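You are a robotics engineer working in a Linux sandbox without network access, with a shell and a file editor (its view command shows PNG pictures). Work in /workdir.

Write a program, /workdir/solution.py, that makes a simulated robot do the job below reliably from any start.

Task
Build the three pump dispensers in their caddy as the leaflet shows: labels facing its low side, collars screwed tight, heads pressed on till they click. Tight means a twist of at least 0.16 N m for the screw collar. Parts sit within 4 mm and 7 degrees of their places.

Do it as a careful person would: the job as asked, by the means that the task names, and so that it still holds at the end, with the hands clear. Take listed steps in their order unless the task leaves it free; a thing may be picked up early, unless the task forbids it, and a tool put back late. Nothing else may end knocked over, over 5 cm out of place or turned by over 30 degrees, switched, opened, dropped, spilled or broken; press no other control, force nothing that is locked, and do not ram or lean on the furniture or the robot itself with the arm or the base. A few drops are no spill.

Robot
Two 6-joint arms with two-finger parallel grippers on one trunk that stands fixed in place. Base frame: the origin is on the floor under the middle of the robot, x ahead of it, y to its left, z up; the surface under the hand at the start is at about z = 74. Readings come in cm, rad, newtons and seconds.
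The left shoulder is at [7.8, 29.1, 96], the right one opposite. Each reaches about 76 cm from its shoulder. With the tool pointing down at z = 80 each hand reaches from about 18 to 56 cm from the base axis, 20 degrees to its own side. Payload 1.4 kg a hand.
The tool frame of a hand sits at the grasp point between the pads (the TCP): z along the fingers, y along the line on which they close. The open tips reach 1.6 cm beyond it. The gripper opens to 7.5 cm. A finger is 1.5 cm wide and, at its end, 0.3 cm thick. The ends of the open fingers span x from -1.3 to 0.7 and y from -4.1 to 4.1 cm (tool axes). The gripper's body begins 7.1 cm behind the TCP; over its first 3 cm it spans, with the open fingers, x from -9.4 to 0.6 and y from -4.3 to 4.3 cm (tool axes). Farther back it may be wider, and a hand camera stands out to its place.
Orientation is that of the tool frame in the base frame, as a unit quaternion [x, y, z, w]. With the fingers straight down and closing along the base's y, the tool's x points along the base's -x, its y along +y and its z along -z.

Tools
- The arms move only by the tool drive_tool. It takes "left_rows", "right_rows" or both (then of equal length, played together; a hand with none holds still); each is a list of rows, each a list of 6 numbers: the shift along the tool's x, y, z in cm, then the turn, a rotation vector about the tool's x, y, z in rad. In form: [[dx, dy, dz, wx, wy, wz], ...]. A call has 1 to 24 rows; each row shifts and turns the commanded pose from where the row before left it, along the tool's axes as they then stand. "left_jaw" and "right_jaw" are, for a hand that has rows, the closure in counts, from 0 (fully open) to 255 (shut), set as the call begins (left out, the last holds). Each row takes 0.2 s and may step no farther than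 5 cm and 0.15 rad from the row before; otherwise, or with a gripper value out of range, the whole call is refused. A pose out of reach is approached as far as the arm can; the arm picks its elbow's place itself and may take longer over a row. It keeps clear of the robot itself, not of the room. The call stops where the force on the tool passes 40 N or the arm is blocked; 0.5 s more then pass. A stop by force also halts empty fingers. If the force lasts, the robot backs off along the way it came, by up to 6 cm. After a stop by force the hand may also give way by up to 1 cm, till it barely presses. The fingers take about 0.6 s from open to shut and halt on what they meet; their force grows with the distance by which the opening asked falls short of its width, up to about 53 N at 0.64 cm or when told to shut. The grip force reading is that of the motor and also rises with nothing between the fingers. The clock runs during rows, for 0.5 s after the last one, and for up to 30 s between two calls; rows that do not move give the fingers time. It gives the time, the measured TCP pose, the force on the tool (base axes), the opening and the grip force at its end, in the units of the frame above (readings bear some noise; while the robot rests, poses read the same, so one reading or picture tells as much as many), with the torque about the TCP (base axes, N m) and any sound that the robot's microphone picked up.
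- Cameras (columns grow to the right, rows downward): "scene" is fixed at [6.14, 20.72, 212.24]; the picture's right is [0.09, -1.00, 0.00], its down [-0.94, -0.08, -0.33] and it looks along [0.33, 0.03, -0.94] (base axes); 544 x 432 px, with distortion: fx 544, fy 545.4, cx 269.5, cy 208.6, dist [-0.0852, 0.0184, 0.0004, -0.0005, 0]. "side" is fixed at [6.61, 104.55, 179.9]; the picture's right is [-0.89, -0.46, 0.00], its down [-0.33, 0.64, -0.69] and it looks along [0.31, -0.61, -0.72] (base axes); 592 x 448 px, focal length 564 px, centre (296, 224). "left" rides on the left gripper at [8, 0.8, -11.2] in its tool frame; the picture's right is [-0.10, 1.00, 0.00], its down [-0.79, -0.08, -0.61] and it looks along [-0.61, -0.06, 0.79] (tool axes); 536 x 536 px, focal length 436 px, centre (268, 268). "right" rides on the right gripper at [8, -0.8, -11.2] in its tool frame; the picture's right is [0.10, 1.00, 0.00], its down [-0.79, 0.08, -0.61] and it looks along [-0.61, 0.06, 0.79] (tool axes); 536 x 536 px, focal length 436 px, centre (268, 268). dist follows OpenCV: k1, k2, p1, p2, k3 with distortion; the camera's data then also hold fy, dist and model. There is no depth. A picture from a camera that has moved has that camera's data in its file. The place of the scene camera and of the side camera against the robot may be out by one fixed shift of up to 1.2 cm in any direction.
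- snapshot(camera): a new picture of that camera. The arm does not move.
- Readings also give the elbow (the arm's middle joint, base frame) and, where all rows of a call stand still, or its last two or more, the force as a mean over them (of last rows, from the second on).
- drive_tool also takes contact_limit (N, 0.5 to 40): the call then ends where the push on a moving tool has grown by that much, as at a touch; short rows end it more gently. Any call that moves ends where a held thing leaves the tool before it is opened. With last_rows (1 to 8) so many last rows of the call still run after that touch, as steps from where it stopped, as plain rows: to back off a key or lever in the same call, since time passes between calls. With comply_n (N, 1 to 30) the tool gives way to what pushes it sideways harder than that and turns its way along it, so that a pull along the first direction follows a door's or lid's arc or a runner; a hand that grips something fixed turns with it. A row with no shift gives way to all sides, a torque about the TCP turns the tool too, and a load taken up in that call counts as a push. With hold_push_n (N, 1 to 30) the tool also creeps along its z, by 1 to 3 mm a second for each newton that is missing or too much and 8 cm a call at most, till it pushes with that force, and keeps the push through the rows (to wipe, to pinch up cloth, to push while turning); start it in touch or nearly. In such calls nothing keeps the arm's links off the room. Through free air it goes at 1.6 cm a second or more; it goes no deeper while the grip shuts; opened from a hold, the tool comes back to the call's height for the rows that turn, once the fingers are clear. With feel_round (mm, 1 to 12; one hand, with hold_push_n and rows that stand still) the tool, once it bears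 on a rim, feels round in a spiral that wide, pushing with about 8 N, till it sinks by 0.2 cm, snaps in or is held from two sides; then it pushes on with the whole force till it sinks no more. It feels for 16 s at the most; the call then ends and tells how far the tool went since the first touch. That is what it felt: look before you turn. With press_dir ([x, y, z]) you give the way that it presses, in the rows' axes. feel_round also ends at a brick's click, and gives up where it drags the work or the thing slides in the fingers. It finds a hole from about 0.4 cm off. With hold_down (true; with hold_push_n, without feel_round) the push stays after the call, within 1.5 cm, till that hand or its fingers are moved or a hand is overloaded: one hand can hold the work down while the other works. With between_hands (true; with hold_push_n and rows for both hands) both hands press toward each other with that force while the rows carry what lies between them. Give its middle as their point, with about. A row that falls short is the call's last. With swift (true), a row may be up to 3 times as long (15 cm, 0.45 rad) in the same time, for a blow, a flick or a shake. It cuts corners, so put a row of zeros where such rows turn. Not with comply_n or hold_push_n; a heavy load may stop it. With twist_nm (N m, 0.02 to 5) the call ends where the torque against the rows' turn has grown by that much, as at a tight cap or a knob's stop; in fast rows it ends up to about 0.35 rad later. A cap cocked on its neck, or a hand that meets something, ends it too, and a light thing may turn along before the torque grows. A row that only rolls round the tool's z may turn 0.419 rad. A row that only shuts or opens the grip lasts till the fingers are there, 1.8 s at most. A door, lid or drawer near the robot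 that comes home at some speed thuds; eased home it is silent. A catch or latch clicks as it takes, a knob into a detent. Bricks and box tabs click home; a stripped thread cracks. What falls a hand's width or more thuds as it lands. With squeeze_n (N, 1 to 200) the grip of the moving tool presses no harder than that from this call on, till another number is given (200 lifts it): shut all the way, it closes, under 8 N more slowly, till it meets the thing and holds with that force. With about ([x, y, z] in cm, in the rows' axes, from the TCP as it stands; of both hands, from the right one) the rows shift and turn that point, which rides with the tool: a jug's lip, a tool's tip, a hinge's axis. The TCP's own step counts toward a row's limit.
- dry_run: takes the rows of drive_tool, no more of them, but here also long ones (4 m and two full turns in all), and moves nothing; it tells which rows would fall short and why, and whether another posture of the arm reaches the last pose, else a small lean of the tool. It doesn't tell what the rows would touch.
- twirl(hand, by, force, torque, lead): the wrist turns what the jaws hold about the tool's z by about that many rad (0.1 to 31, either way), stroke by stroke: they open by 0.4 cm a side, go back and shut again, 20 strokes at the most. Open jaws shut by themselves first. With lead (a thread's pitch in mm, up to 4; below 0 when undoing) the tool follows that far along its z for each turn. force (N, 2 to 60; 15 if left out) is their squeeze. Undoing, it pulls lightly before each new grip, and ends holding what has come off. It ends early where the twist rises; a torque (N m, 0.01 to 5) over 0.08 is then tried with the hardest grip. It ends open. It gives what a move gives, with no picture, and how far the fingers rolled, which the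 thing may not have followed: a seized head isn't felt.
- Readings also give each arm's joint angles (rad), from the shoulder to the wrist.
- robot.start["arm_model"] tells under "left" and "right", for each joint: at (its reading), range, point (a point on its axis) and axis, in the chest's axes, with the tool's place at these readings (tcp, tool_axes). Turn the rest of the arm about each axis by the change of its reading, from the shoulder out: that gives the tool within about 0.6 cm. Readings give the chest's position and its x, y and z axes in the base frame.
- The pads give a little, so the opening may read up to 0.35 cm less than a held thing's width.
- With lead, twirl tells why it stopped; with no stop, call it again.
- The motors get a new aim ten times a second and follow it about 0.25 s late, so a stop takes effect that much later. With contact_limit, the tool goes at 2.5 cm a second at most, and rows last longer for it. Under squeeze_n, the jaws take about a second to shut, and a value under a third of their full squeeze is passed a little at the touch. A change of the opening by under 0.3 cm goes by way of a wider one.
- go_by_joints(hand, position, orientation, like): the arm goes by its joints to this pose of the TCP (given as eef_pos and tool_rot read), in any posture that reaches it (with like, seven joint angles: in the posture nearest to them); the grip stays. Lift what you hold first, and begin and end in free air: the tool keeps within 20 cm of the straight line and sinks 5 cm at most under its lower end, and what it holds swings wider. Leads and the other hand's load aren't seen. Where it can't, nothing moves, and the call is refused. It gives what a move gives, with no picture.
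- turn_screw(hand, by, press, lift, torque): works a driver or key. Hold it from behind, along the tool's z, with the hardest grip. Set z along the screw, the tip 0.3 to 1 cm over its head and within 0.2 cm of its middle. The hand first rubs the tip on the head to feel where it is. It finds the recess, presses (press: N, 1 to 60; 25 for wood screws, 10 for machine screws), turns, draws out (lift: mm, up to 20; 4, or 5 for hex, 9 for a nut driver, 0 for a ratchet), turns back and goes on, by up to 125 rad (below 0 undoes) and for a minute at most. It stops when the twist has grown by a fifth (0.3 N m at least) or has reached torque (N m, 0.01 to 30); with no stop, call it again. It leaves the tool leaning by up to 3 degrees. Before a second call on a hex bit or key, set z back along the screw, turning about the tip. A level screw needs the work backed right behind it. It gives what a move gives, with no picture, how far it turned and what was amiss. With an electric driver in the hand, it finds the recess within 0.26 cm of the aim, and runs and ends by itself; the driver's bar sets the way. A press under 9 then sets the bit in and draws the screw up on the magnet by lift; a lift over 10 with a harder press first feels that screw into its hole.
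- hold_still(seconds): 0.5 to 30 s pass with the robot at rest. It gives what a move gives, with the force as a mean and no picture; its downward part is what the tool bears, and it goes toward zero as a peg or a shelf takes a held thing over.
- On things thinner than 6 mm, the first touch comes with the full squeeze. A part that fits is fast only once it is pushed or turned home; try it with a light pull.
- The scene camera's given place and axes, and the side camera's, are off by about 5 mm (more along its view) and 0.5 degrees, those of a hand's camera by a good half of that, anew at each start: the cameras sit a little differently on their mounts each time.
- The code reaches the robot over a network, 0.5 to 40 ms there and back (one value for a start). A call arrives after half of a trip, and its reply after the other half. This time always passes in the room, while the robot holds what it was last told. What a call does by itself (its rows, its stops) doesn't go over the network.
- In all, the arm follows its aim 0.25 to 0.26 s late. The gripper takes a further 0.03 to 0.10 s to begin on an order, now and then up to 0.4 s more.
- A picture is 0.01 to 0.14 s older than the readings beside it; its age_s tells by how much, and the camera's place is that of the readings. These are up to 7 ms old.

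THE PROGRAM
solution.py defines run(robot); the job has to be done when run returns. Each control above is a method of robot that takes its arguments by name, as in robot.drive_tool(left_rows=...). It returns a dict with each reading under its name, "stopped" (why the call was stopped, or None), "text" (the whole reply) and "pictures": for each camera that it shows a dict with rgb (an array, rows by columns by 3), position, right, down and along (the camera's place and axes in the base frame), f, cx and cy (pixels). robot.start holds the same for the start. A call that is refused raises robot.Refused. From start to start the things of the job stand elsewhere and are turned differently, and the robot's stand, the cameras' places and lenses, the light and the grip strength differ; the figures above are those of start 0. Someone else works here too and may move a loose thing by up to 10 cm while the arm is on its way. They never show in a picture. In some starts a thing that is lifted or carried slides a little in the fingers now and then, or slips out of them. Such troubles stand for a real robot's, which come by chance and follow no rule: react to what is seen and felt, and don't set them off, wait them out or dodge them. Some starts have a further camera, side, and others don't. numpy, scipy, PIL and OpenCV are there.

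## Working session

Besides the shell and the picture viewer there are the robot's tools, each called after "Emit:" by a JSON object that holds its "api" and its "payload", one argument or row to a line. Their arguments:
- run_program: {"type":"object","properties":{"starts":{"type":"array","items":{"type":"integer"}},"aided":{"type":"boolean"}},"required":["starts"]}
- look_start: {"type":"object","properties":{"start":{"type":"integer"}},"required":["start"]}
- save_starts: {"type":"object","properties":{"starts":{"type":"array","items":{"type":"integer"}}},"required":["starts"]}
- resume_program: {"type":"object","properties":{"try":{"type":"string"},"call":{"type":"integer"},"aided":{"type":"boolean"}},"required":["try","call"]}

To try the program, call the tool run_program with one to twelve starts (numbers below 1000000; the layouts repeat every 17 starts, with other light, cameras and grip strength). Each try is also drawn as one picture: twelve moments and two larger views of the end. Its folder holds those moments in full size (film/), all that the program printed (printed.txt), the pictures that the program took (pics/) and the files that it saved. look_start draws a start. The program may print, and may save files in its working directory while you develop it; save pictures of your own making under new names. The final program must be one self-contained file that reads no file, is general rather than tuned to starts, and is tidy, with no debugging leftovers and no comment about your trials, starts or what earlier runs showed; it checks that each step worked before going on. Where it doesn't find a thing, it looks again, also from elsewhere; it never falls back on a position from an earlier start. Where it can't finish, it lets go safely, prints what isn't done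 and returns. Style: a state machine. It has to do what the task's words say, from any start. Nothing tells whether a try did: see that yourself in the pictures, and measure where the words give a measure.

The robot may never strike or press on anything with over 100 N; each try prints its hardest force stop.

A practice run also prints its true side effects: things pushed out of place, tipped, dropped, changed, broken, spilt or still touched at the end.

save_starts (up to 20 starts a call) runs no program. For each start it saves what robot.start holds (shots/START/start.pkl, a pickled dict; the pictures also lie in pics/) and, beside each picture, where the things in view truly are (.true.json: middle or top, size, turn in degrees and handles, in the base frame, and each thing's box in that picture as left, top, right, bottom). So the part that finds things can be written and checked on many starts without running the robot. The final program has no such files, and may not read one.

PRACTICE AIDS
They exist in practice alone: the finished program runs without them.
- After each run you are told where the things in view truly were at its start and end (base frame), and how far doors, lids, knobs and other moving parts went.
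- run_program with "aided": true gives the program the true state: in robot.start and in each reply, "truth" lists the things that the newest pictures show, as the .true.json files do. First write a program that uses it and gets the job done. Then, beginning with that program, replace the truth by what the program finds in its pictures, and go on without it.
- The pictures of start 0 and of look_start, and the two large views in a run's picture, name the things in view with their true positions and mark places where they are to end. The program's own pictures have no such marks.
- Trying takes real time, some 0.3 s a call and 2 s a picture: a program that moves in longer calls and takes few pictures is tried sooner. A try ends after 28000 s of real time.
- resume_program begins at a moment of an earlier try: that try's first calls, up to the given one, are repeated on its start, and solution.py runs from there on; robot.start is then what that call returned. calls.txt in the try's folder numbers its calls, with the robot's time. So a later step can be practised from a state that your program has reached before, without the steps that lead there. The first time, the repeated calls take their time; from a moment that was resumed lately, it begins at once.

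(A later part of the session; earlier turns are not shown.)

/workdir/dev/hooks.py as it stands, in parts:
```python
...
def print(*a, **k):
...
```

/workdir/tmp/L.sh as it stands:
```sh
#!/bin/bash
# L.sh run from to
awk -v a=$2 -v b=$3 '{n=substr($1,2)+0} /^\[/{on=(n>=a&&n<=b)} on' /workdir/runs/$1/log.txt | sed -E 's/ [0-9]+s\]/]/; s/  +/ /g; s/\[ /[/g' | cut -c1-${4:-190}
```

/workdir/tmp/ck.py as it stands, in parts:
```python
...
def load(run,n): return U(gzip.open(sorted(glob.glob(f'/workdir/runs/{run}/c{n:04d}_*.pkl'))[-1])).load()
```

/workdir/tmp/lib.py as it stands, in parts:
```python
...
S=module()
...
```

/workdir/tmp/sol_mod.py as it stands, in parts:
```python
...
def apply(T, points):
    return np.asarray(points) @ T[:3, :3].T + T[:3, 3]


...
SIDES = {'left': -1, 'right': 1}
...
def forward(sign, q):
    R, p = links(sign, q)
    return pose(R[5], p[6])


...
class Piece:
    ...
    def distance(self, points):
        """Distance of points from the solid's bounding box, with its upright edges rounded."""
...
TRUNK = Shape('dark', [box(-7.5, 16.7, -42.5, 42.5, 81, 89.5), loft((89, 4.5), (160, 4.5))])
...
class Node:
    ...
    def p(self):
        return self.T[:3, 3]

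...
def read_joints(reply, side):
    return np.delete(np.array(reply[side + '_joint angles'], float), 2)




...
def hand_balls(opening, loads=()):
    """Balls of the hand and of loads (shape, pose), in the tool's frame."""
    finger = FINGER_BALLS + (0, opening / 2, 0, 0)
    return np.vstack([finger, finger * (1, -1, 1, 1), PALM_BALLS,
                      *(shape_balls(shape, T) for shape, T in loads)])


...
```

View /workdir/tmp/m.png

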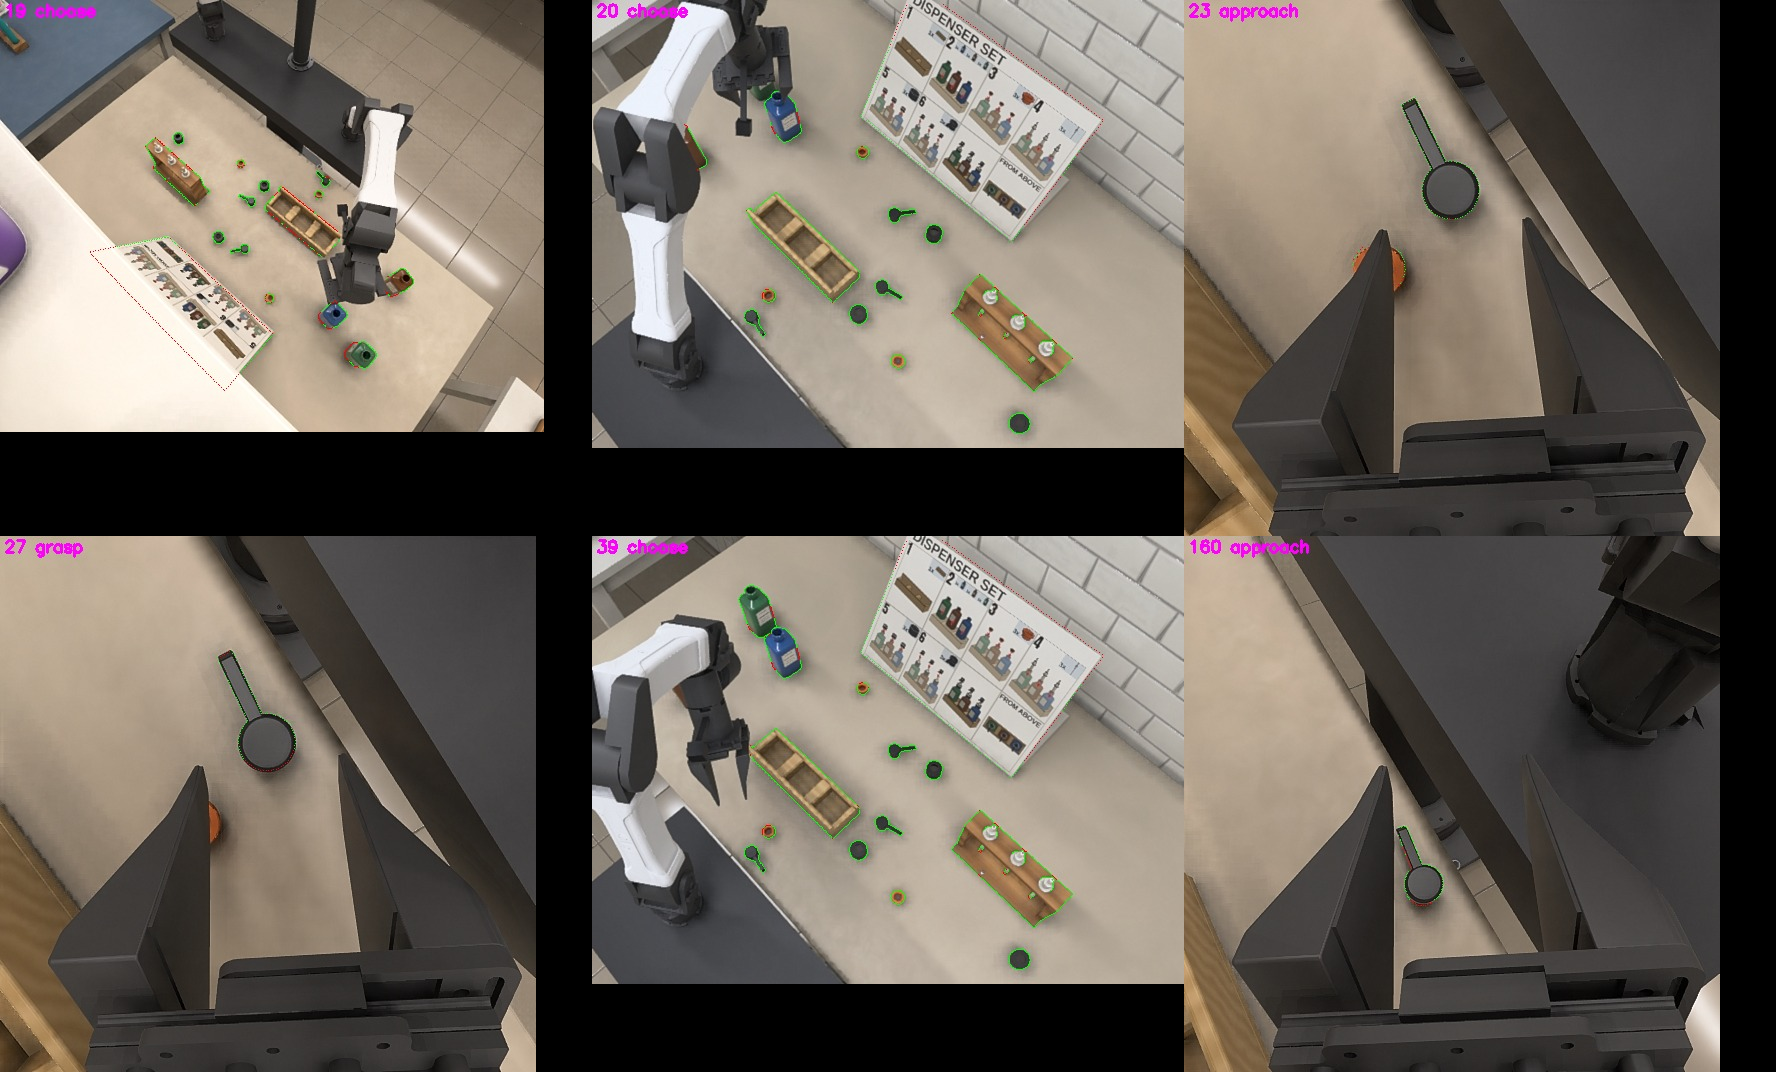

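```bash
cd /workdir/tmp && cat ck.py; python - <<'EOF'
from lib import *
import re,os
def gaps(side,q,op):
    sign=S.SIDES[side];T=S.forward(sign,q);hand=S.hand_balls(op);c=S.apply(T,hand[:,:3])
    d=np.min([p.distance(c) for p in S.TRUNK.blocks],0)-hand[:,3]
    k=d.argmin();return 'hand %.2f ball %s at %s'%(d[k],hand[k],c[k])
for run in sorted(glob.glob('../runs/01[3-7]_*')):
    if not os.path.exists(run+'/rec.pkl'):continue
    f=open(run+'/rec.pkl','rb');pickle.load(f);n=0;c=0;low=(9,)
    try:
      while 1:
        name,k,r=pickle.load(f);n+=1
        if name=='snapshot':continue
        m=[l for l in r['text'].split('\n') if 'out of reach' in l]
        if m and c<12:
            c+=1;side=m[0].split()[0];q=S.read_joints(r,side)
            print(run[8:],n,m[0][55:150],gaps(side,q,r[side+'_opening']))
            if c==1:print([k for k in r if not k.startswith(('left_','right_'))],[k for k in r if 'reach' in k])
        elif not m:
            for side in S.SIDES:
                g=gaps(side,S.read_joints(r,side),r[side+'_opening']);low=min(low,(float(g.split()[1]),n,g))
    except EOFError:pass
    print(run[8:],'lowest free',low)
EOF
```

```text
from lib import *
import gzip
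class Called(Exception): pass
class Proxy:
    class Refused(Exception): pass
    def __getattr__(s,name):
        if name.startswith('__'): raise AttributeError(name)
        def call(**k): raise Called(name)
        return call
class U(pickle.Unpickler):
    def find_class(s,m,n): return Proxy if n=='Proxy' else getattr(S,n) if hasattr(S,n) and not m.startswith(('numpy','builtins','scipy')) else super().find_class(m,n)
def load(run,n): return U(gzip.open(sorted(glob.glob(f'/workdir/runs/{run}/c{n:04d}_*.pkl'))[-1])).load()
013_start0 lowest free (5.11, 141, 'hand 5.11 ball [-0.8   3.81 -6.    1.4 ] at [23.21 41.42 83.39]')
013_start13 lowest free (-0.14, 850, 'hand -0.14 ball [-0.8 -3.  -8.3  1.9] at [18.41 40.81 89.92]')
013_start7 lowest free (4.58, 84, 'hand 4.58 ball [  9.    0.  -12.    2.7] at [19.54 39.52 96.21]')
013_start8 lowest free (-0.2, 78, 'hand -0.20 ball [  9.    0.  -12.    2.7] at [19.08 26.26 90.27]')
014_start0 lowest free (3.47, 135, 'hand 3.47 ball [  9.    0.  -12.    2.7] at [22.87 30.71 87.61]')
014_start1 lowest free (0.95, 446, 'hand 0.95 ball [  9.    0.  -12.    2.7] at [20.35  3.71 87.29]')
014_start13 lowest free (-0.51, 358, 'hand -0.51 ball [  9.    0.  -12.    2.7] at [18.89 23.91 87.08]')
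014_start3 lowest free (0.1, 143, 'hand 0.10 ball [  9.    0.  -12.    2.7] at [19.5   4.36 86.94]')
014_start7 lowest free (1.58, 286, 'hand 1.58 ball [ 0.1  -0.15  1.2   0.35] at [17.27 40.37 91.34]')
014_start8 lowest free (-0.21, 105, 'hand -0.21 ball [  9.    0.  -12.    2.7] at [18.97 25.95 90.53]')
015_start1 lowest free (1.5, 191, 'hand 1.50 ball [  9.    0.  -12.    2.7] at [20.9  18.86 88.58]')
015_start10 lowest free (5.36, 335, 'hand 5.36 ball [  9.    0.  -12.    2.7] at [21.49 39.54 95.99]')
015_start12 lowest free (1.95, 58, 'hand 1.95 ball [-8.   -3.81 -6.3   1.4 ] at [20.05 -4.05 84.13]')
015_start13 lowest free (0.42, 399, 'hand 0.42 ball [  9.    0.  -12.    2.7] at [16.42 41.38 92.62]')
015_start3 lowest free (-0.26, 60, 'hand -0.26 ball [  9.    0.  -12.    2.7] at [19.14  2.49 88.07]')
015_start5 lowest free (3.67, 68, 'hand 3.67 ball [  9.    0.  -12.    2.7] at [23.07 23.32 88.43]')
015_start8 lowest free (0.17, 141, 'hand 0.17 ball [  9.    0.  -12.    2.7] at [19.57 23.97 89.3 ]')
015_start9 lowest free (1.52, 64, 'hand 1.52 ball [  9.    0.  -12.    2.7] at [20.92 31.63 88.41]')
016_start1 lowest free (-0.18, 177, 'hand -0.18 ball [  9.    0.  -12.    2.7] at [19.22 -9.2  87.44]')
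016_start10 lowest free (0.03, 203, 'hand 0.03 ball [  9.    0.  -12.    2.7] at [19.43  4.84 86.77]')
016_start12 lowest free (-0.32, 145, 'hand -0.32 ball [  9.    0.  -12.    2.7] at [ 19.08 -13.79  84.77]')
016_start3 lowest free (-0.54, 199, 'hand -0.54 ball [  9.    0.  -12.    2.7] at [18.86  8.02 82.07]')
016_start5 lowest free (2.0, 25, 'hand 2.00 ball [  9.    0.  -12.    2.7] at [21.4  27.38 80.92]')
016_start9 lowest free (2.4, 24, 'hand 2.40 ball [  9.    0.  -12.    2.7] at [21.74 -4.57 90.31]')
017_start17 lowest free (4.86, 113, 'hand 4.86 ball [-0.8 -3.8 -6.   1.4] at [22.96 40.25 83.56]')
017_start19 lowest free (0.05, 149, 'hand 0.05 ball [  9.    0.  -12.    2.7] at [19.42 20.6  89.9 ]')
017_start21 lowest free (0.25, 125, 'hand 0.25 ball [-8.   -3.81 -6.3   1.4 ] at [18.35 25.88 85.3 ]')
017_start22 lowest free (2.17, 139, 'hand 2.17 ball [  9.    0.  -12.    2.7] at [21.57 22.39 88.5 ]')
017_start23 lowest free (9,)
017_start26 lowest free (0.21, 154, 'hand 0.21 ball [  9.    0.  -12.    2.7] at [19.31 43.77 86.21]')
017_start27 24 n: row 1 (row 1: the arm would meet the robot's body; short by 0.4 cm and 0.017 rad) hand -0.06 ball [-0.5  3.5 -4.   1.1] at [17.74 39.03 82.66]
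['stopped', 'text', 't', 'left hand out of reach, approached as far as the arm can', "left joints allow a turn about the tool's z of", 'chest position', 'chest axes', 'truth', 'pictures'] ['left hand out of reach, approached as far as the arm can']
017_start27 25 n: row 2 (row 2: the arm would meet the robot's body; short by 1.1 cm and 0.017 rad) hand -0.08 ball [-0.5  3.5 -4.   1.1] at [17.72 38.87 82.7 ]
017_start27 26 n: row 2 (row 2: the arm would meet the robot's body; short by 0.5 cm and 0.0 rad) hand -0.20 ball [-0.5  3.5 -4.   1.1] at [17.6  38.65 83.16]
017_start27 28 n: row 6 (row 6: the arm would meet the robot's body; short by 0.6 cm and 0.0 rad) hand -0.11 ball [-0.5  3.5 -4.   1.1] at [17.69 38.46 83.99]
017_start27 29 n: row 2 (row 2: the arm would meet the robot's body; short by 2.0 cm and 0.017 rad) hand -0.59 ball [0.  2.7 0.3 0.5] at [16.61 35.41 81.52]
017_start27 30 n: row 2 (row 2: the arm would meet the robot's body; short by 0.7 cm and 0.0 rad) hand -0.05 ball [0.  2.7 0.3 0.5] at [17.15 35.71 82.82]
017_start27 31 n: row 2 (row 2: the arm would meet the robot's body; short by 1.7 cm and 0.017 rad) hand -0.15 ball [0.1  2.55 1.2  0.35] at [16.9  35.04 83.6 ]
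017_start27 32 n: row 2 (row 2: the arm would meet the robot's body; short by 1.4 cm and 0.017 rad) hand 0.00 ball [0.1  2.55 1.2  0.35] at [17.05 35.04 85.4 ]
017_start27 33 n: row 2 (row 2: the arm would meet the robot's body; short by 0.4 cm and 0.0 rad) hand -0.99 ball [0.1  2.55 1.2  0.35] at [16.06 34.   86.76]
017_start27 35 n: row 3 (row 3: joint 4 at its end (1 is at the shoulder); short by 3.2 cm and 0.017 rad) hand 5.97 ball [0.1  0.16 1.2  0.35] at [21.86 35.27 93.16]
017_start27 37 n: row 1 (row 1: joint 4 at its end (1 is at the shoulder); short by 3.4 cm and 0.017 rad) hand 4.74 ball [0.1  2.15 1.2  0.35] at [20.02 36.24 93.36]
017_start27 41 n: row 1 (row 1: joint 4 at its end (1 is at the shoulder); short by 3.8 cm and 0.035 rad) hand 4.58 ball [0.1  2.54 1.2  0.35] at [19.74 36.45 93.38]
017_start27 lowest free (-2.24, 138, 'hand -2.24 ball [0.1  2.56 1.2  0.35] at [14.81 33.1  87.19]')
017_start28 lowest free (1.85, 141, 'hand 1.85 ball [  9.    0.  -12.    2.7] at [21.25 35.94 87.63]')
017_start29 lowest free (0.88, 306, 'hand 0.88 ball [  9.    0.  -12.    2.7] at [17.63 45.96 86.94]')
017_start31 lowest free (0.36, 238, 'hand 0.36 ball [  9.    0.  -12.    2.7] at [18.19 22.11 92.18]')
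017_start32 lowest free (1.3, 550, 'hand 1.30 ball [  9.    0.  -12.    2.7] at [20.16  8.72 91.5 ]')
017_start33 lowest free (0.38, 744, 'hand 0.38 ball [  9.    0.  -12.    2.7] at [19.78 -3.84 85.09]')
```

```bash
cd /workdir && tmp/L.sh 017_start17 506 592 200 | grep -v "^\[[0-9]*\] *collar true" | head -90; grep "TEXT" runs/017_start17/log.txt | head -3 | cut -c1-400
```

```text
[508] jaws (0,) 0.01 41.0
[512] look right 0.2s col0.98
[512] == drag collar of the blue bottle 
[512] PRINT collar of the blue bottle: a pose is out of reach of the right arm
[512] == recover collar of the blue bottle 
[514] jaws (4.78,) 4.79 0.1
[514] PRINT collar of the blue bottle: a pose is out of reach of the right arm
[514] == recover collar of the blue bottle 
[514] == choose collar of the blue bottle 
[515] look scene 0.5s 
[516] look side 0.4s 
[516] == approach collar of the blue bottle right cost 9.92 tilt -54 [73.56 -4.13 73.99] RELAY [70.79 -12.7 73.99] 
[517] jaws (0,) 0.02 40.7
[519] look right 0.2s col0.77
[519] == drag collar of the blue bottle 
[521] settle 1 calls err 0.67 [0.02 -0.21 -0.17]
[522] look right 0.2s col0.80
[522] PRINT collar of the blue bottle: a pose is out of reach of the right arm
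[522] == recover collar of the blue bottle 
[524] jaws (4.78,) 4.77 0.1
[525] == choose collar of the blue bottle 
[526] look scene 0.5s 
[527] look side 0.5s 
[527] == approach collar of the blue bottle right cost 26.58 tilt 62 [73.58 -4.08 73.99] RELAY [69.3 -1.51 73.99] 
[528] jaws (0,) 0.0 41.1
[530] look right 0.2s col0.83
[530] == drag collar of the blue bottle 
[533] settle 2 calls err 0.50 [0.14 -0.05 0.12]
[534] look right 0.2s col0.74
[535] settle 0 calls err 0.63 [0.04 0.11 0.04]
[536] look right 0.2s col0.74
[537] TEXT stopped in row 11 (right hand): the arm was blocked (forearm on something outside); the commanded pose is now the measured one ['the right wrist leant on something, up to 25 N', 'stopped in
[537] st F [-4.1, -1.1, 0.7] M [0.05, -0.05, -0.02] lag [0 0 0 0 0 0] open 0.0 off 5.01 0.00 
[539] look right 0.2s col0.83
[539] == choose collar of the blue bottle 
[540] look scene 0.5s 
[541] look side 0.5s 
[541] == approach collar of the blue bottle right cost 16.96 tilt -54 [73.3 -4.27 74. ] RELAY [71.77 -9.02 74. ] 
[542] jaws (0,) 0.0 41.0
[545] look right 0.2s col0.83
[545] == drag collar of the blue bottle 
[547] settle 1 calls err 0.79 [-0.25 -0. -0.07]
[548] look right 0.2s col0.87
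[550] TEXT None ['the right wrist leant on something, up to 5 N']
[551] TEXT None ['the right wrist leant on something, up to 5 N']
[552] TEXT None ['the right wrist leant on something, up to 5 N']
[552] settle 3 calls err 2.20 [0.19 0.07 0.78]
[553] look right 0.2s col0.76
[554] TEXT stopped in row 10 (right hand): the arm was blocked; the commanded pose is now the measured one ['the right wrist leant on something, up to 31 N', 'stopped in row 10 (right hand): the arm w
[554] st F [-2.9, -1.5, 1.5] M [0.06, -0.05, 0.0] lag [0 0 0 0 0 0] open 0.0 off 5.04 -0.00 
[556] look right 0.2s col0.82
[556] == choose collar of the blue bottle 
[557] look scene 0.5s 
[558] look side 0.4s 
[558] == approach collar of the blue bottle right cost 15.96 tilt -54 [73.38 -4.25 74. ] RELAY [71.85 -9. 74. ] 
[559] jaws (0,) 0.0 40.8
[562] look right 2.0s MISS collar
[562] == choose collar of the blue bottle 
[563] look scene 0.5s 
[564] look side 0.5s 
[564] == approach collar of the blue bottle right cost 16.83 tilt -54 [73.39 -4.25 74. ] RELAY [71.85 -9.01 74. ] 
[565] jaws (0,) 0.0 40.7
[567] look right 0.2s col0.90
[567] == drag collar of the blue bottle 
[569] settle 1 calls err 0.59 [-0.07 0.03 -0.21]
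[570] look right 0.2s col0.90
[571] settle 0 calls err 0.35 [-0.04 -0.05 -0.06]
[572] look right 1.7s MISS collar
[572] PRINT collar of the blue bottle: the collar is no longer where it was
[572] == recover collar of the blue bottle 
[574] jaws (4.78,) 4.75 0.1
[575] == choose collar of the blue bottle 
[576] look scene 0.5s 
[577] look side 0.4s col0.36
[579] look right 0.2s fin0.90 fin0.99 rac0.99 col1.00
[579] == choose collar of the blue bottle 
[580] look scene 0.5s 
[581] look side 0.5s 
[581] == approach collar of the blue bottle right cost 13.35 tilt -57 [73.22 -4.47 73.99] RELAY [69.53 -15.89 73.99] 
[582] jaws (0,) 0.04 40.1
[584] look right 0.2s col0.70
[584] == drag collar of the blue bottle 
[585] settle 0 calls err 0.72 [0.11 -0.02 0.27]
[586] look right 0.2s col0.70
[587] settle 0 calls err 0.63 [-0.03 0.12 0.04]
[588] look right 0.2s col0.67
[589] TEXT stopped in row 8 (right hand): the arm was blocked; the commanded pose is now the measured one ['the right wrist leant on something, up to 27 N', 'stopped in row 8 (right hand): the arm was
[589] st F [-2.8, -1.7, -0.1] M [0.02, -0.08, -0.01] lag [0 0 0 0 0 0] open 0.04 off 11.96 0.00 
[591] look right 0.2s col0.80
[591] == choose collar of the blue bottle 
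[537 1899s] TEXT stopped in row 11 (right hand): the arm was blocked (forearm on something outside); the commanded pose is now the measured one ['the right wrist leant on something, up to 25 N', 'stopped in row 11 (right hand): the arm was blocked (forearm on something outside); the commanded pose is now the measured one']
[550 1935s] TEXT None ['the right wrist leant on something, up to 5 N']
[551 1936s] TEXT None ['the right wrist leant on something, up to 5 N']
```

```bash
cd /workdir; wc -l src/*.py dev/hooks.py; ls runs | tail -20; cat mk.sh
```

```text
   187 src/p1_geometry.py
   128 src/p2_shapes.py
   198 src/p3_vision.py
   239 src/p4_belief.py
   492 src/p5_world.py
   321 src/p6_motion.py
   326 src/p7_plans.py
   607 src/p8_task.py
   148 dev/hooks.py
  2646 total
015_start8
015_start9
016_start1
016_start10
016_start12
016_start3
016_start5
016_start9
017_start17
017_start19
017_start21
017_start22
017_start23
017_start26
017_start27
017_start28
017_start29
017_start31
017_start32
017_start33
#!/bin/bash
# usage: mk.sh [extra files]  -> development build
cd /workdir; cat src/p*.py dev/hooks.py "$@" > solution.py; python -m py_compile solution.py && rm -rf __pycache__
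```

```bash
cd /workdir; cat src/p1*.py src/p2*.py
```

```text
"""Builds three pump dispensers in their caddy.

One filter keeps the poses of the parts, the cameras and the errors of both arms, and every
picture refines it by fitting the known outlines of the parts. A state machine fetches the parts
in the leaflet's order, lines each one up by sight, seats it by feel and checks the result.

Lengths are in cm, angles in rad, forces in N and torques in N m.
"""
import contextlib
import itertools
import math
from typing import NamedTuple

import cv2
import numpy as np
from scipy.spatial import ConvexHull
from scipy.spatial.transform import Rotation

# ---------------------------------------------------------------------------------- geometry

TABLE = 74.0
EYE = np.eye(3)
UP = EYE[2]
norm = np.linalg.norm


class Setback(Exception):
    """A step did not work as planned."""


class Slip(Setback):
    """A part has left the hand that held it."""


def ramp(x, zero, one):
    return np.clip((x - zero) / (one - zero), 0, 1)


def wrap(angle, period=2 * math.pi):
    return (angle + period / 2) % period - period / 2


def cross_matrix(v):
    return np.array([[0, -v[2], v[1]], [v[2], 0, -v[0]], [-v[1], v[0], 0]])


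def rotation(vector):
    return cv2.Rodrigues(np.array(vector, float))[0]


def rotvec(R):
    return Rotation.from_matrix(R).as_rotvec()


def turn(axis, angle):
    """Rotation about the x, y or z axis (0, 1, 2), for one angle or an array of them."""
    c, s = np.cos(angle), np.sin(angle)
    i, j = (axis + 1) % 3, (axis + 2) % 3
    R = np.zeros(np.shape(angle) + (3, 3))
    R[..., axis, axis] = 1
    R[..., i, i], R[..., i, j], R[..., j, i], R[..., j, j] = c, -s, s, c
    return R


def pose(R=EYE, p=(0, 0, 0)):
    """Homogeneous matrix, or an array of them."""
    T = np.zeros(max(R.shape[:-2], np.shape(p)[:-1], key=len) + (4, 4))
    T[..., :3, :3], T[..., :3, 3], T[..., 3, 3] = R, p, 1
    return T


def shift(p):
    return pose(EYE, p)


def standing(p, yaw=0.):
    return pose(turn(2, yaw), p)


def inverse(T):
    R = np.swapaxes(T[..., :3, :3], -1, -2)
    return pose(R, -(R @ T[..., :3, 3:])[..., 0])


def apply(T, points):
    return np.asarray(points) @ T[:3, :3].T + T[:3, 3]


def yaw_of(T):
    return math.atan2(T[1, 0] - T[0, 1], T[0, 0] + T[1, 1])


def lean_of(T):
    return math.acos(min(1., T[2, 2]))


def blend(A, B, share):
    """The pose that lies a share of the straight way from A to B."""
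    R = A[:3, :3] @ rotation(share * rotvec(A[:3, :3].T @ B[:3, :3]))
    return pose(R, A[:3, 3] + share * (B[:3, 3] - A[:3, 3]))


def gap(A, B):
    """Distance and angle between two poses."""
    cosine = (np.sum(A[:3, :3] * B[:3, :3]) - 1) / 2
    return norm(A[:3, 3] - B[:3, 3]), math.acos(max(-1., min(1., cosine)))


def tool_axes(heading, tilt, roll=0.):
    """Fingers that lean by tilt from straight down toward heading, rolled about themselves."""
    return turn(2, heading) @ turn(1, math.pi - tilt) @ turn(2, roll)


def grid(*axes):
    return [a.ravel() for a in np.meshgrid(*axes, indexing='ij')]


# -------------------------------------------------------------------------------- kinematics

SIDES = {'left': -1, 'right': 1}
SHOULDER, UPPER_ARM, FOREARM, ELBOW_OFFSET, WRIST = 2., 26.4, 24.5, 6., 7.4
HAND = np.array([4.4, 0, 16.65])
PAD, FLANK = np.array([0, 0, .9]), np.array([0, .47, .65])
LOWEST = np.array([-2.583, -1.535, .035, -1.535, .035, -2.059])
HIGHEST = np.array([3.019, 2.059, 3.054, 1.535, 3.106, 2.059])
STIFFNESS = np.array([80., 80, 80, 10, 10, 10])
FRICTION = np.array([6, 17, 16, 15, 12, 10]) * 1e-3


def base_of(sign):
    return np.array([6., -30 * sign, 96])


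def links(sign, q):
    """Axes and origins of the six links, and the TCP, for joint angles of shape (..., 6)."""
    q = np.moveaxis(q, -1, 0)
    R = [turn(2, sign * q[0])]
    R += [R[0] @ turn(1, pitch) for pitch in np.cumsum(q[1:4], axis=0)]
    R.append(R[3] @ turn(0, sign * (q[4] - math.pi / 2)))
    R.append(R[4] @ turn(2, sign * q[5]))
    steps = ((SHOULDER, 0, 0), (0, 0, UPPER_ARM), (-ELBOW_OFFSET, 0, FOREARM), (0, 0, WRIST),
             (0, 0, 0), HAND)
    p = [base_of(sign) + 0 * R[0][..., 0]]
    for axes, step in zip(R, steps):
        p.append(p[-1] + axes @ np.array(step, float))
    return R, p


def forward(sign, q):
    R, p = links(sign, q)
    return pose(R[5], p[6])


def backward(sign, T):
    """Joint angles for tool poses of shape (..., 4, 4); NaN where the arm is too short."""
    x, y, z = np.moveaxis(T[..., :3, 3] - T[..., :3, :3] @ HAND - base_of(sign), -1, 0)
    heading = np.arctan2(y, x)
    R = turn(2, -heading) @ T[..., :3, :3]
    pitch = np.arctan2(R[..., 0, 2], R[..., 2, 2]) % (2 * math.pi)
    R = turn(1, -pitch) @ R
    swing = np.arctan2(-R[..., 1, 2], R[..., 2, 2])
    R = turn(0, -swing) @ R
    out, up = np.hypot(x, y) - SHOULDER - WRIST * np.sin(pitch), z - WRIST * np.cos(pitch)
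    lower = math.hypot(FOREARM, ELBOW_OFFSET)
    cosine = (out ** 2 + up ** 2 - UPPER_ARM ** 2 - lower ** 2) / (2 * UPPER_ARM * lower)
    bend = np.arccos(np.where(abs(cosine) <= 1, cosine, np.nan))
    lift = np.arctan2(out, up) - np.arctan2(lower * np.sin(bend), UPPER_ARM + lower * cosine)
    elbow = bend + math.atan2(ELBOW_OFFSET, FOREARM)
    return np.stack([sign * heading, lift, elbow, pitch - lift - elbow, sign * swing + math.pi / 2,
                     sign * np.arctan2(R[..., 1, 0], R[..., 0, 0])], -1)


def joint_axes(sign, R):
    return np.array([sign * UP, R[1][:, 1], R[2][:, 1], R[3][:, 1], sign * R[4][:, 0],
                     sign * R[5][:, 2]])


def weight_torques(sign, q):
    """Torque of the arm's own weight about each joint."""
    R, p = links(sign, q)
    middles = np.array([p[0], (p[1] + p[2]) / 2, (p[2] + p[3]) / 2, (p[3] + p[4]) / 2,
                        p[4] + 2 * R[5][:, 2], p[4] + R[5] @ [.5, 0, 7.5]])
    weights = np.array([0, 1.3, 1., .45, .4, .6]) * .0981
    levers = np.array([weights[j:] @ (middles[j:] - p[j]) for j in range(6)])
    return np.sum(np.cross(UP, levers) * joint_axes(sign, R), 1)


# ------------------------------------------------------------------------------------ shapes

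def ring(z, half, corner=None):
    """A circle, or a square with round corners, at height z."""
    a = (np.arange(40) + .5) * math.pi / 20
    corner = half if corner is None else corner
    around = np.c_[np.cos(a), np.sin(a)]
    return np.c_[(half - corner) * np.sign(around) + corner * around, np.full(40, float(z))]


def loft(*rings):
    return np.vstack([ring(*r) for r in rings])


def box(x0, x1, y0, y1, z0, z1):
    return np.array(list(itertools.product((x0, x1), (y0, y1), (z0, z1))), float)


def prism(half, profile):
    """A profile in y and z, drawn out along x."""
    return np.array([(x, y, z) for x in (-half, half) for y, z in profile], float)


class Piece:
    """A convex solid."""

    def __init__(self, points):
        self.points = points
        self.planes = np.unique(np.round(ConvexHull(points).equations, 5), axis=0)
        self.middle = (points.min(0) + points.max(0)) / 2
        self.half = np.ptp(points, axis=0) / 2
        self.radius = norm(points - self.middle, axis=1).max()
        spare = norm(self.half[:2]) - norm((points - self.middle)[:, :2], axis=1).max()
        self.corner = min(spare / (math.sqrt(2) - 1), *self.half[:2])

    def hit(self, origin, rays, grow=0.):
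        """Multiple of each ray at which it enters the solid, or infinity."""
        entry = np.full(len(rays), np.inf)
        to = self.middle - origin
        miss = to @ to - (rays @ to) ** 2 / np.einsum('ij,ij->i', rays, rays)
        near = np.flatnonzero(miss < (self.radius + grow) ** 2)
        if len(near):
            rate = rays[near] @ self.planes[:, :3].T + 1e-12
            cut = (grow - self.planes[:, :3] @ origin - self.planes[:, 3]) / rate
            first = np.where(rate < 0, cut, -np.inf).max(1)
            last = np.where(rate > 0, cut, np.inf).min(1)
            entry[near] = np.where((first < last) & (last > 0), first, np.inf)
        return entry

    def distance(self, points):
        """Distance of points from the solid's bounding box, with its upright edges rounded."""
        d = abs(points - self.middle) - self.half
        x, y, z = d[:, 0] + self.corner, d[:, 1] + self.corner, d[:, 2]
        side = np.hypot(np.maximum(x, 0), np.maximum(y, 0)) + np.minimum(np.maximum(x, y), 0)
        side -= self.corner
        return np.hypot(np.maximum(side, 0), np.maximum(z, 0)) + np.minimum(np.maximum(side, z), 0)


class Shape:
    """Convex pieces of one colour. The outline repeats after a turn by period (0: it is round).

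    falls holds the ways in which it may lie on the table: (turn about its axis, lean) in degrees.
    """

    def __init__(self, colour, solids, period=0., falls=(), blocks=None):
        self.colour, self.period = colour, period
        self.pieces = [Piece(s) for s in solids]
        self.blocks = self.pieces if blocks is None else [Piece(b) for b in blocks]
        self.points = np.vstack(solids)
        self.middle = (self.points.min(0) + self.points.max(0)) / 2
        self.radius = norm(self.points - self.middle, axis=1).max()
        self.area = sum(ConvexHull(solid).area for solid in solids) / 4
        self.bottom, self.height = self.points[:, 2].min(), self.points[:, 2].max()
        self.falls = [turn(1, math.radians(lean)) @ turn(2, math.radians(spin))
                      for spin, lean in falls]

    def resting(self, spot, yaw=0., fall=EYE):
        """Its pose on the table with its middle over a spot."""
        R = turn(2, yaw) @ fall
        return pose(R, (*(spot[:2] - (R @ self.middle)[:2]), TABLE - (self.points @ R[2]).min()))


def finger_shape(side):
    sections = ((1.44, .55, 1.46, -.22, .01, .26), (1.34, .56, 1.42, -.56, .01, .3),
                (-1.28, .57, .02, -1.85, .01, .755), (-5.62, .6, -4.22, -5.64, .27, 2.54),
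                (-7., .6, -7., -9., .27, 2.8))
    rings = [np.array([(x0, inner, z0), (x0, outer, z0), (x1, inner, z1), (x1, inner + .25, z1)])
             * (1, side, 1) for z0, x0, z1, x1, inner, outer in sections]
    return Shape('dark', [np.vstack(rings[:3]), np.vstack(rings[2:4]), np.vstack(rings[3:])])


COLOURS = ('green', 'brown', 'blue')
POCKETS = (-8., 0., 8.)
RACK_HOLES = (-6., 0., 6.)
CADDY_FLOOR, BOTTLE_TOP, RACK_TOP, PUMP_TIP = 1.2, 12.2, 12., -11.2
BOTTLE = [loft((0, 2.4, 1.), (.15, 2.55, 1.15), (9.2, 2.55, 1.15), (9.55, 2.39, 1.1), (10.4, 1.1)),
          loft((10.3, 1.21), (12.08, 1.24), (12.16, 1.17))]
SHAPES = {
    **{colour: Shape(colour, BOTTLE, math.pi / 2, [(0, 90)]) for colour in COLOURS},
    'seal': Shape('orange', [loft((0, .91), (.8, .91)), loft((.8, 1.22), (1.2, 1.22), (1.26, 1.15))],
                  falls=[(0, 69), (0, 180)]),
    'pump': Shape('white', [loft((PUMP_TIP, .2), (PUMP_TIP + .08, .255), (-4.1, .255)),
                            loft((-4.2, .26), (-3, .6), (0, .6)), loft((0, 1.2), (.2, 1.2)),
                            loft((.1, .755), (1.87, .755), (1.98, .66)),
                            loft((1.9, .35), (3.9, .35), (3.97, .3))], falls=[(0, 85)]),
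    'collar': Shape('dark', [loft((0, 1.59), (2.07, 1.59), (2.2, 1.46))], falls=[(0, 90)]),
    'head': Shape('dark', [loft((0, 1.08), (.95, 1.08)),
                           loft((.9, 1.08), (1.73, 1.245), (2., 1.245), (2.1, 1.17)),
                           box(-.35, .35, -3.7, -1, 1.4, 1.92),
                           prism(.35, ((-3.6, 1.4), (-3.7, 1.92), (-4.34, 1.4), (-4.1, 1.3)))],
                  2 * math.pi, [(0, 180), (11, 84), (169, 84)]),
    'caddy': Shape('wood', [box(-11.7, 11.7, -3.53, 2.9, 0, 3.92),
                            prism(11.7, ((2.7, 0), (3.53, 0), (3.53, 6.15), (2.95, 6.15),
                                         (2.7, 5.85)))], 2 * math.pi),
    'rack': Shape('rack', [box(-10, 10, -1.98, 1.98, 10.75, 11.97),
                           box(-10, -8.8, -1.98, 1.98, 0, 10.85), box(8.8, 10, -1.98, 1.98, 0, 10.85),
                           box(-10, 10, -3.42, 3.42, 0, .38)], math.pi,
                  blocks=[box(-10, 10, -1.98, 1.98, 0, 11.97), box(-10, 10, -3.42, 3.42, 0, .38)]),
    'leaflet': Shape('paper', [prism(21.2, ((0, 0), (15.3, 26), (15.6, 26), (.4, 0)))], 2 * math.pi,
                     blocks=[box(-22, 22, 2.5 * k - .5, 20, 0, 4.33 * (k + 1)) for k in range(6)]),
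}
FULL_CADDY = Shape('wood', [box(-11.7, 11.7, -3.53, 3.53, 0, 11), box(-9.6, 9.6, -4.3, 1.6, 11, 19)])
FINGERS = {side: finger_shape(side) for side in (1, -1)}
PALM = Shape('dark', [box(-9.4, .6, -4.8, 4.8, -10, -6.7), loft((-21, 3), (-9, 3)) - (4.4, 0, 0)])
LENS = Shape('dark', [box(6.9, 11.2, -2.5, 2.5, -14, -10), box(-2, 8, -1.3, 1.3, -14, -10.5)])
TRUNK = Shape('dark', [box(-7.5, 16.7, -42.5, 42.5, 81, 89.5), loft((89, 4.5), (160, 4.5))])
```

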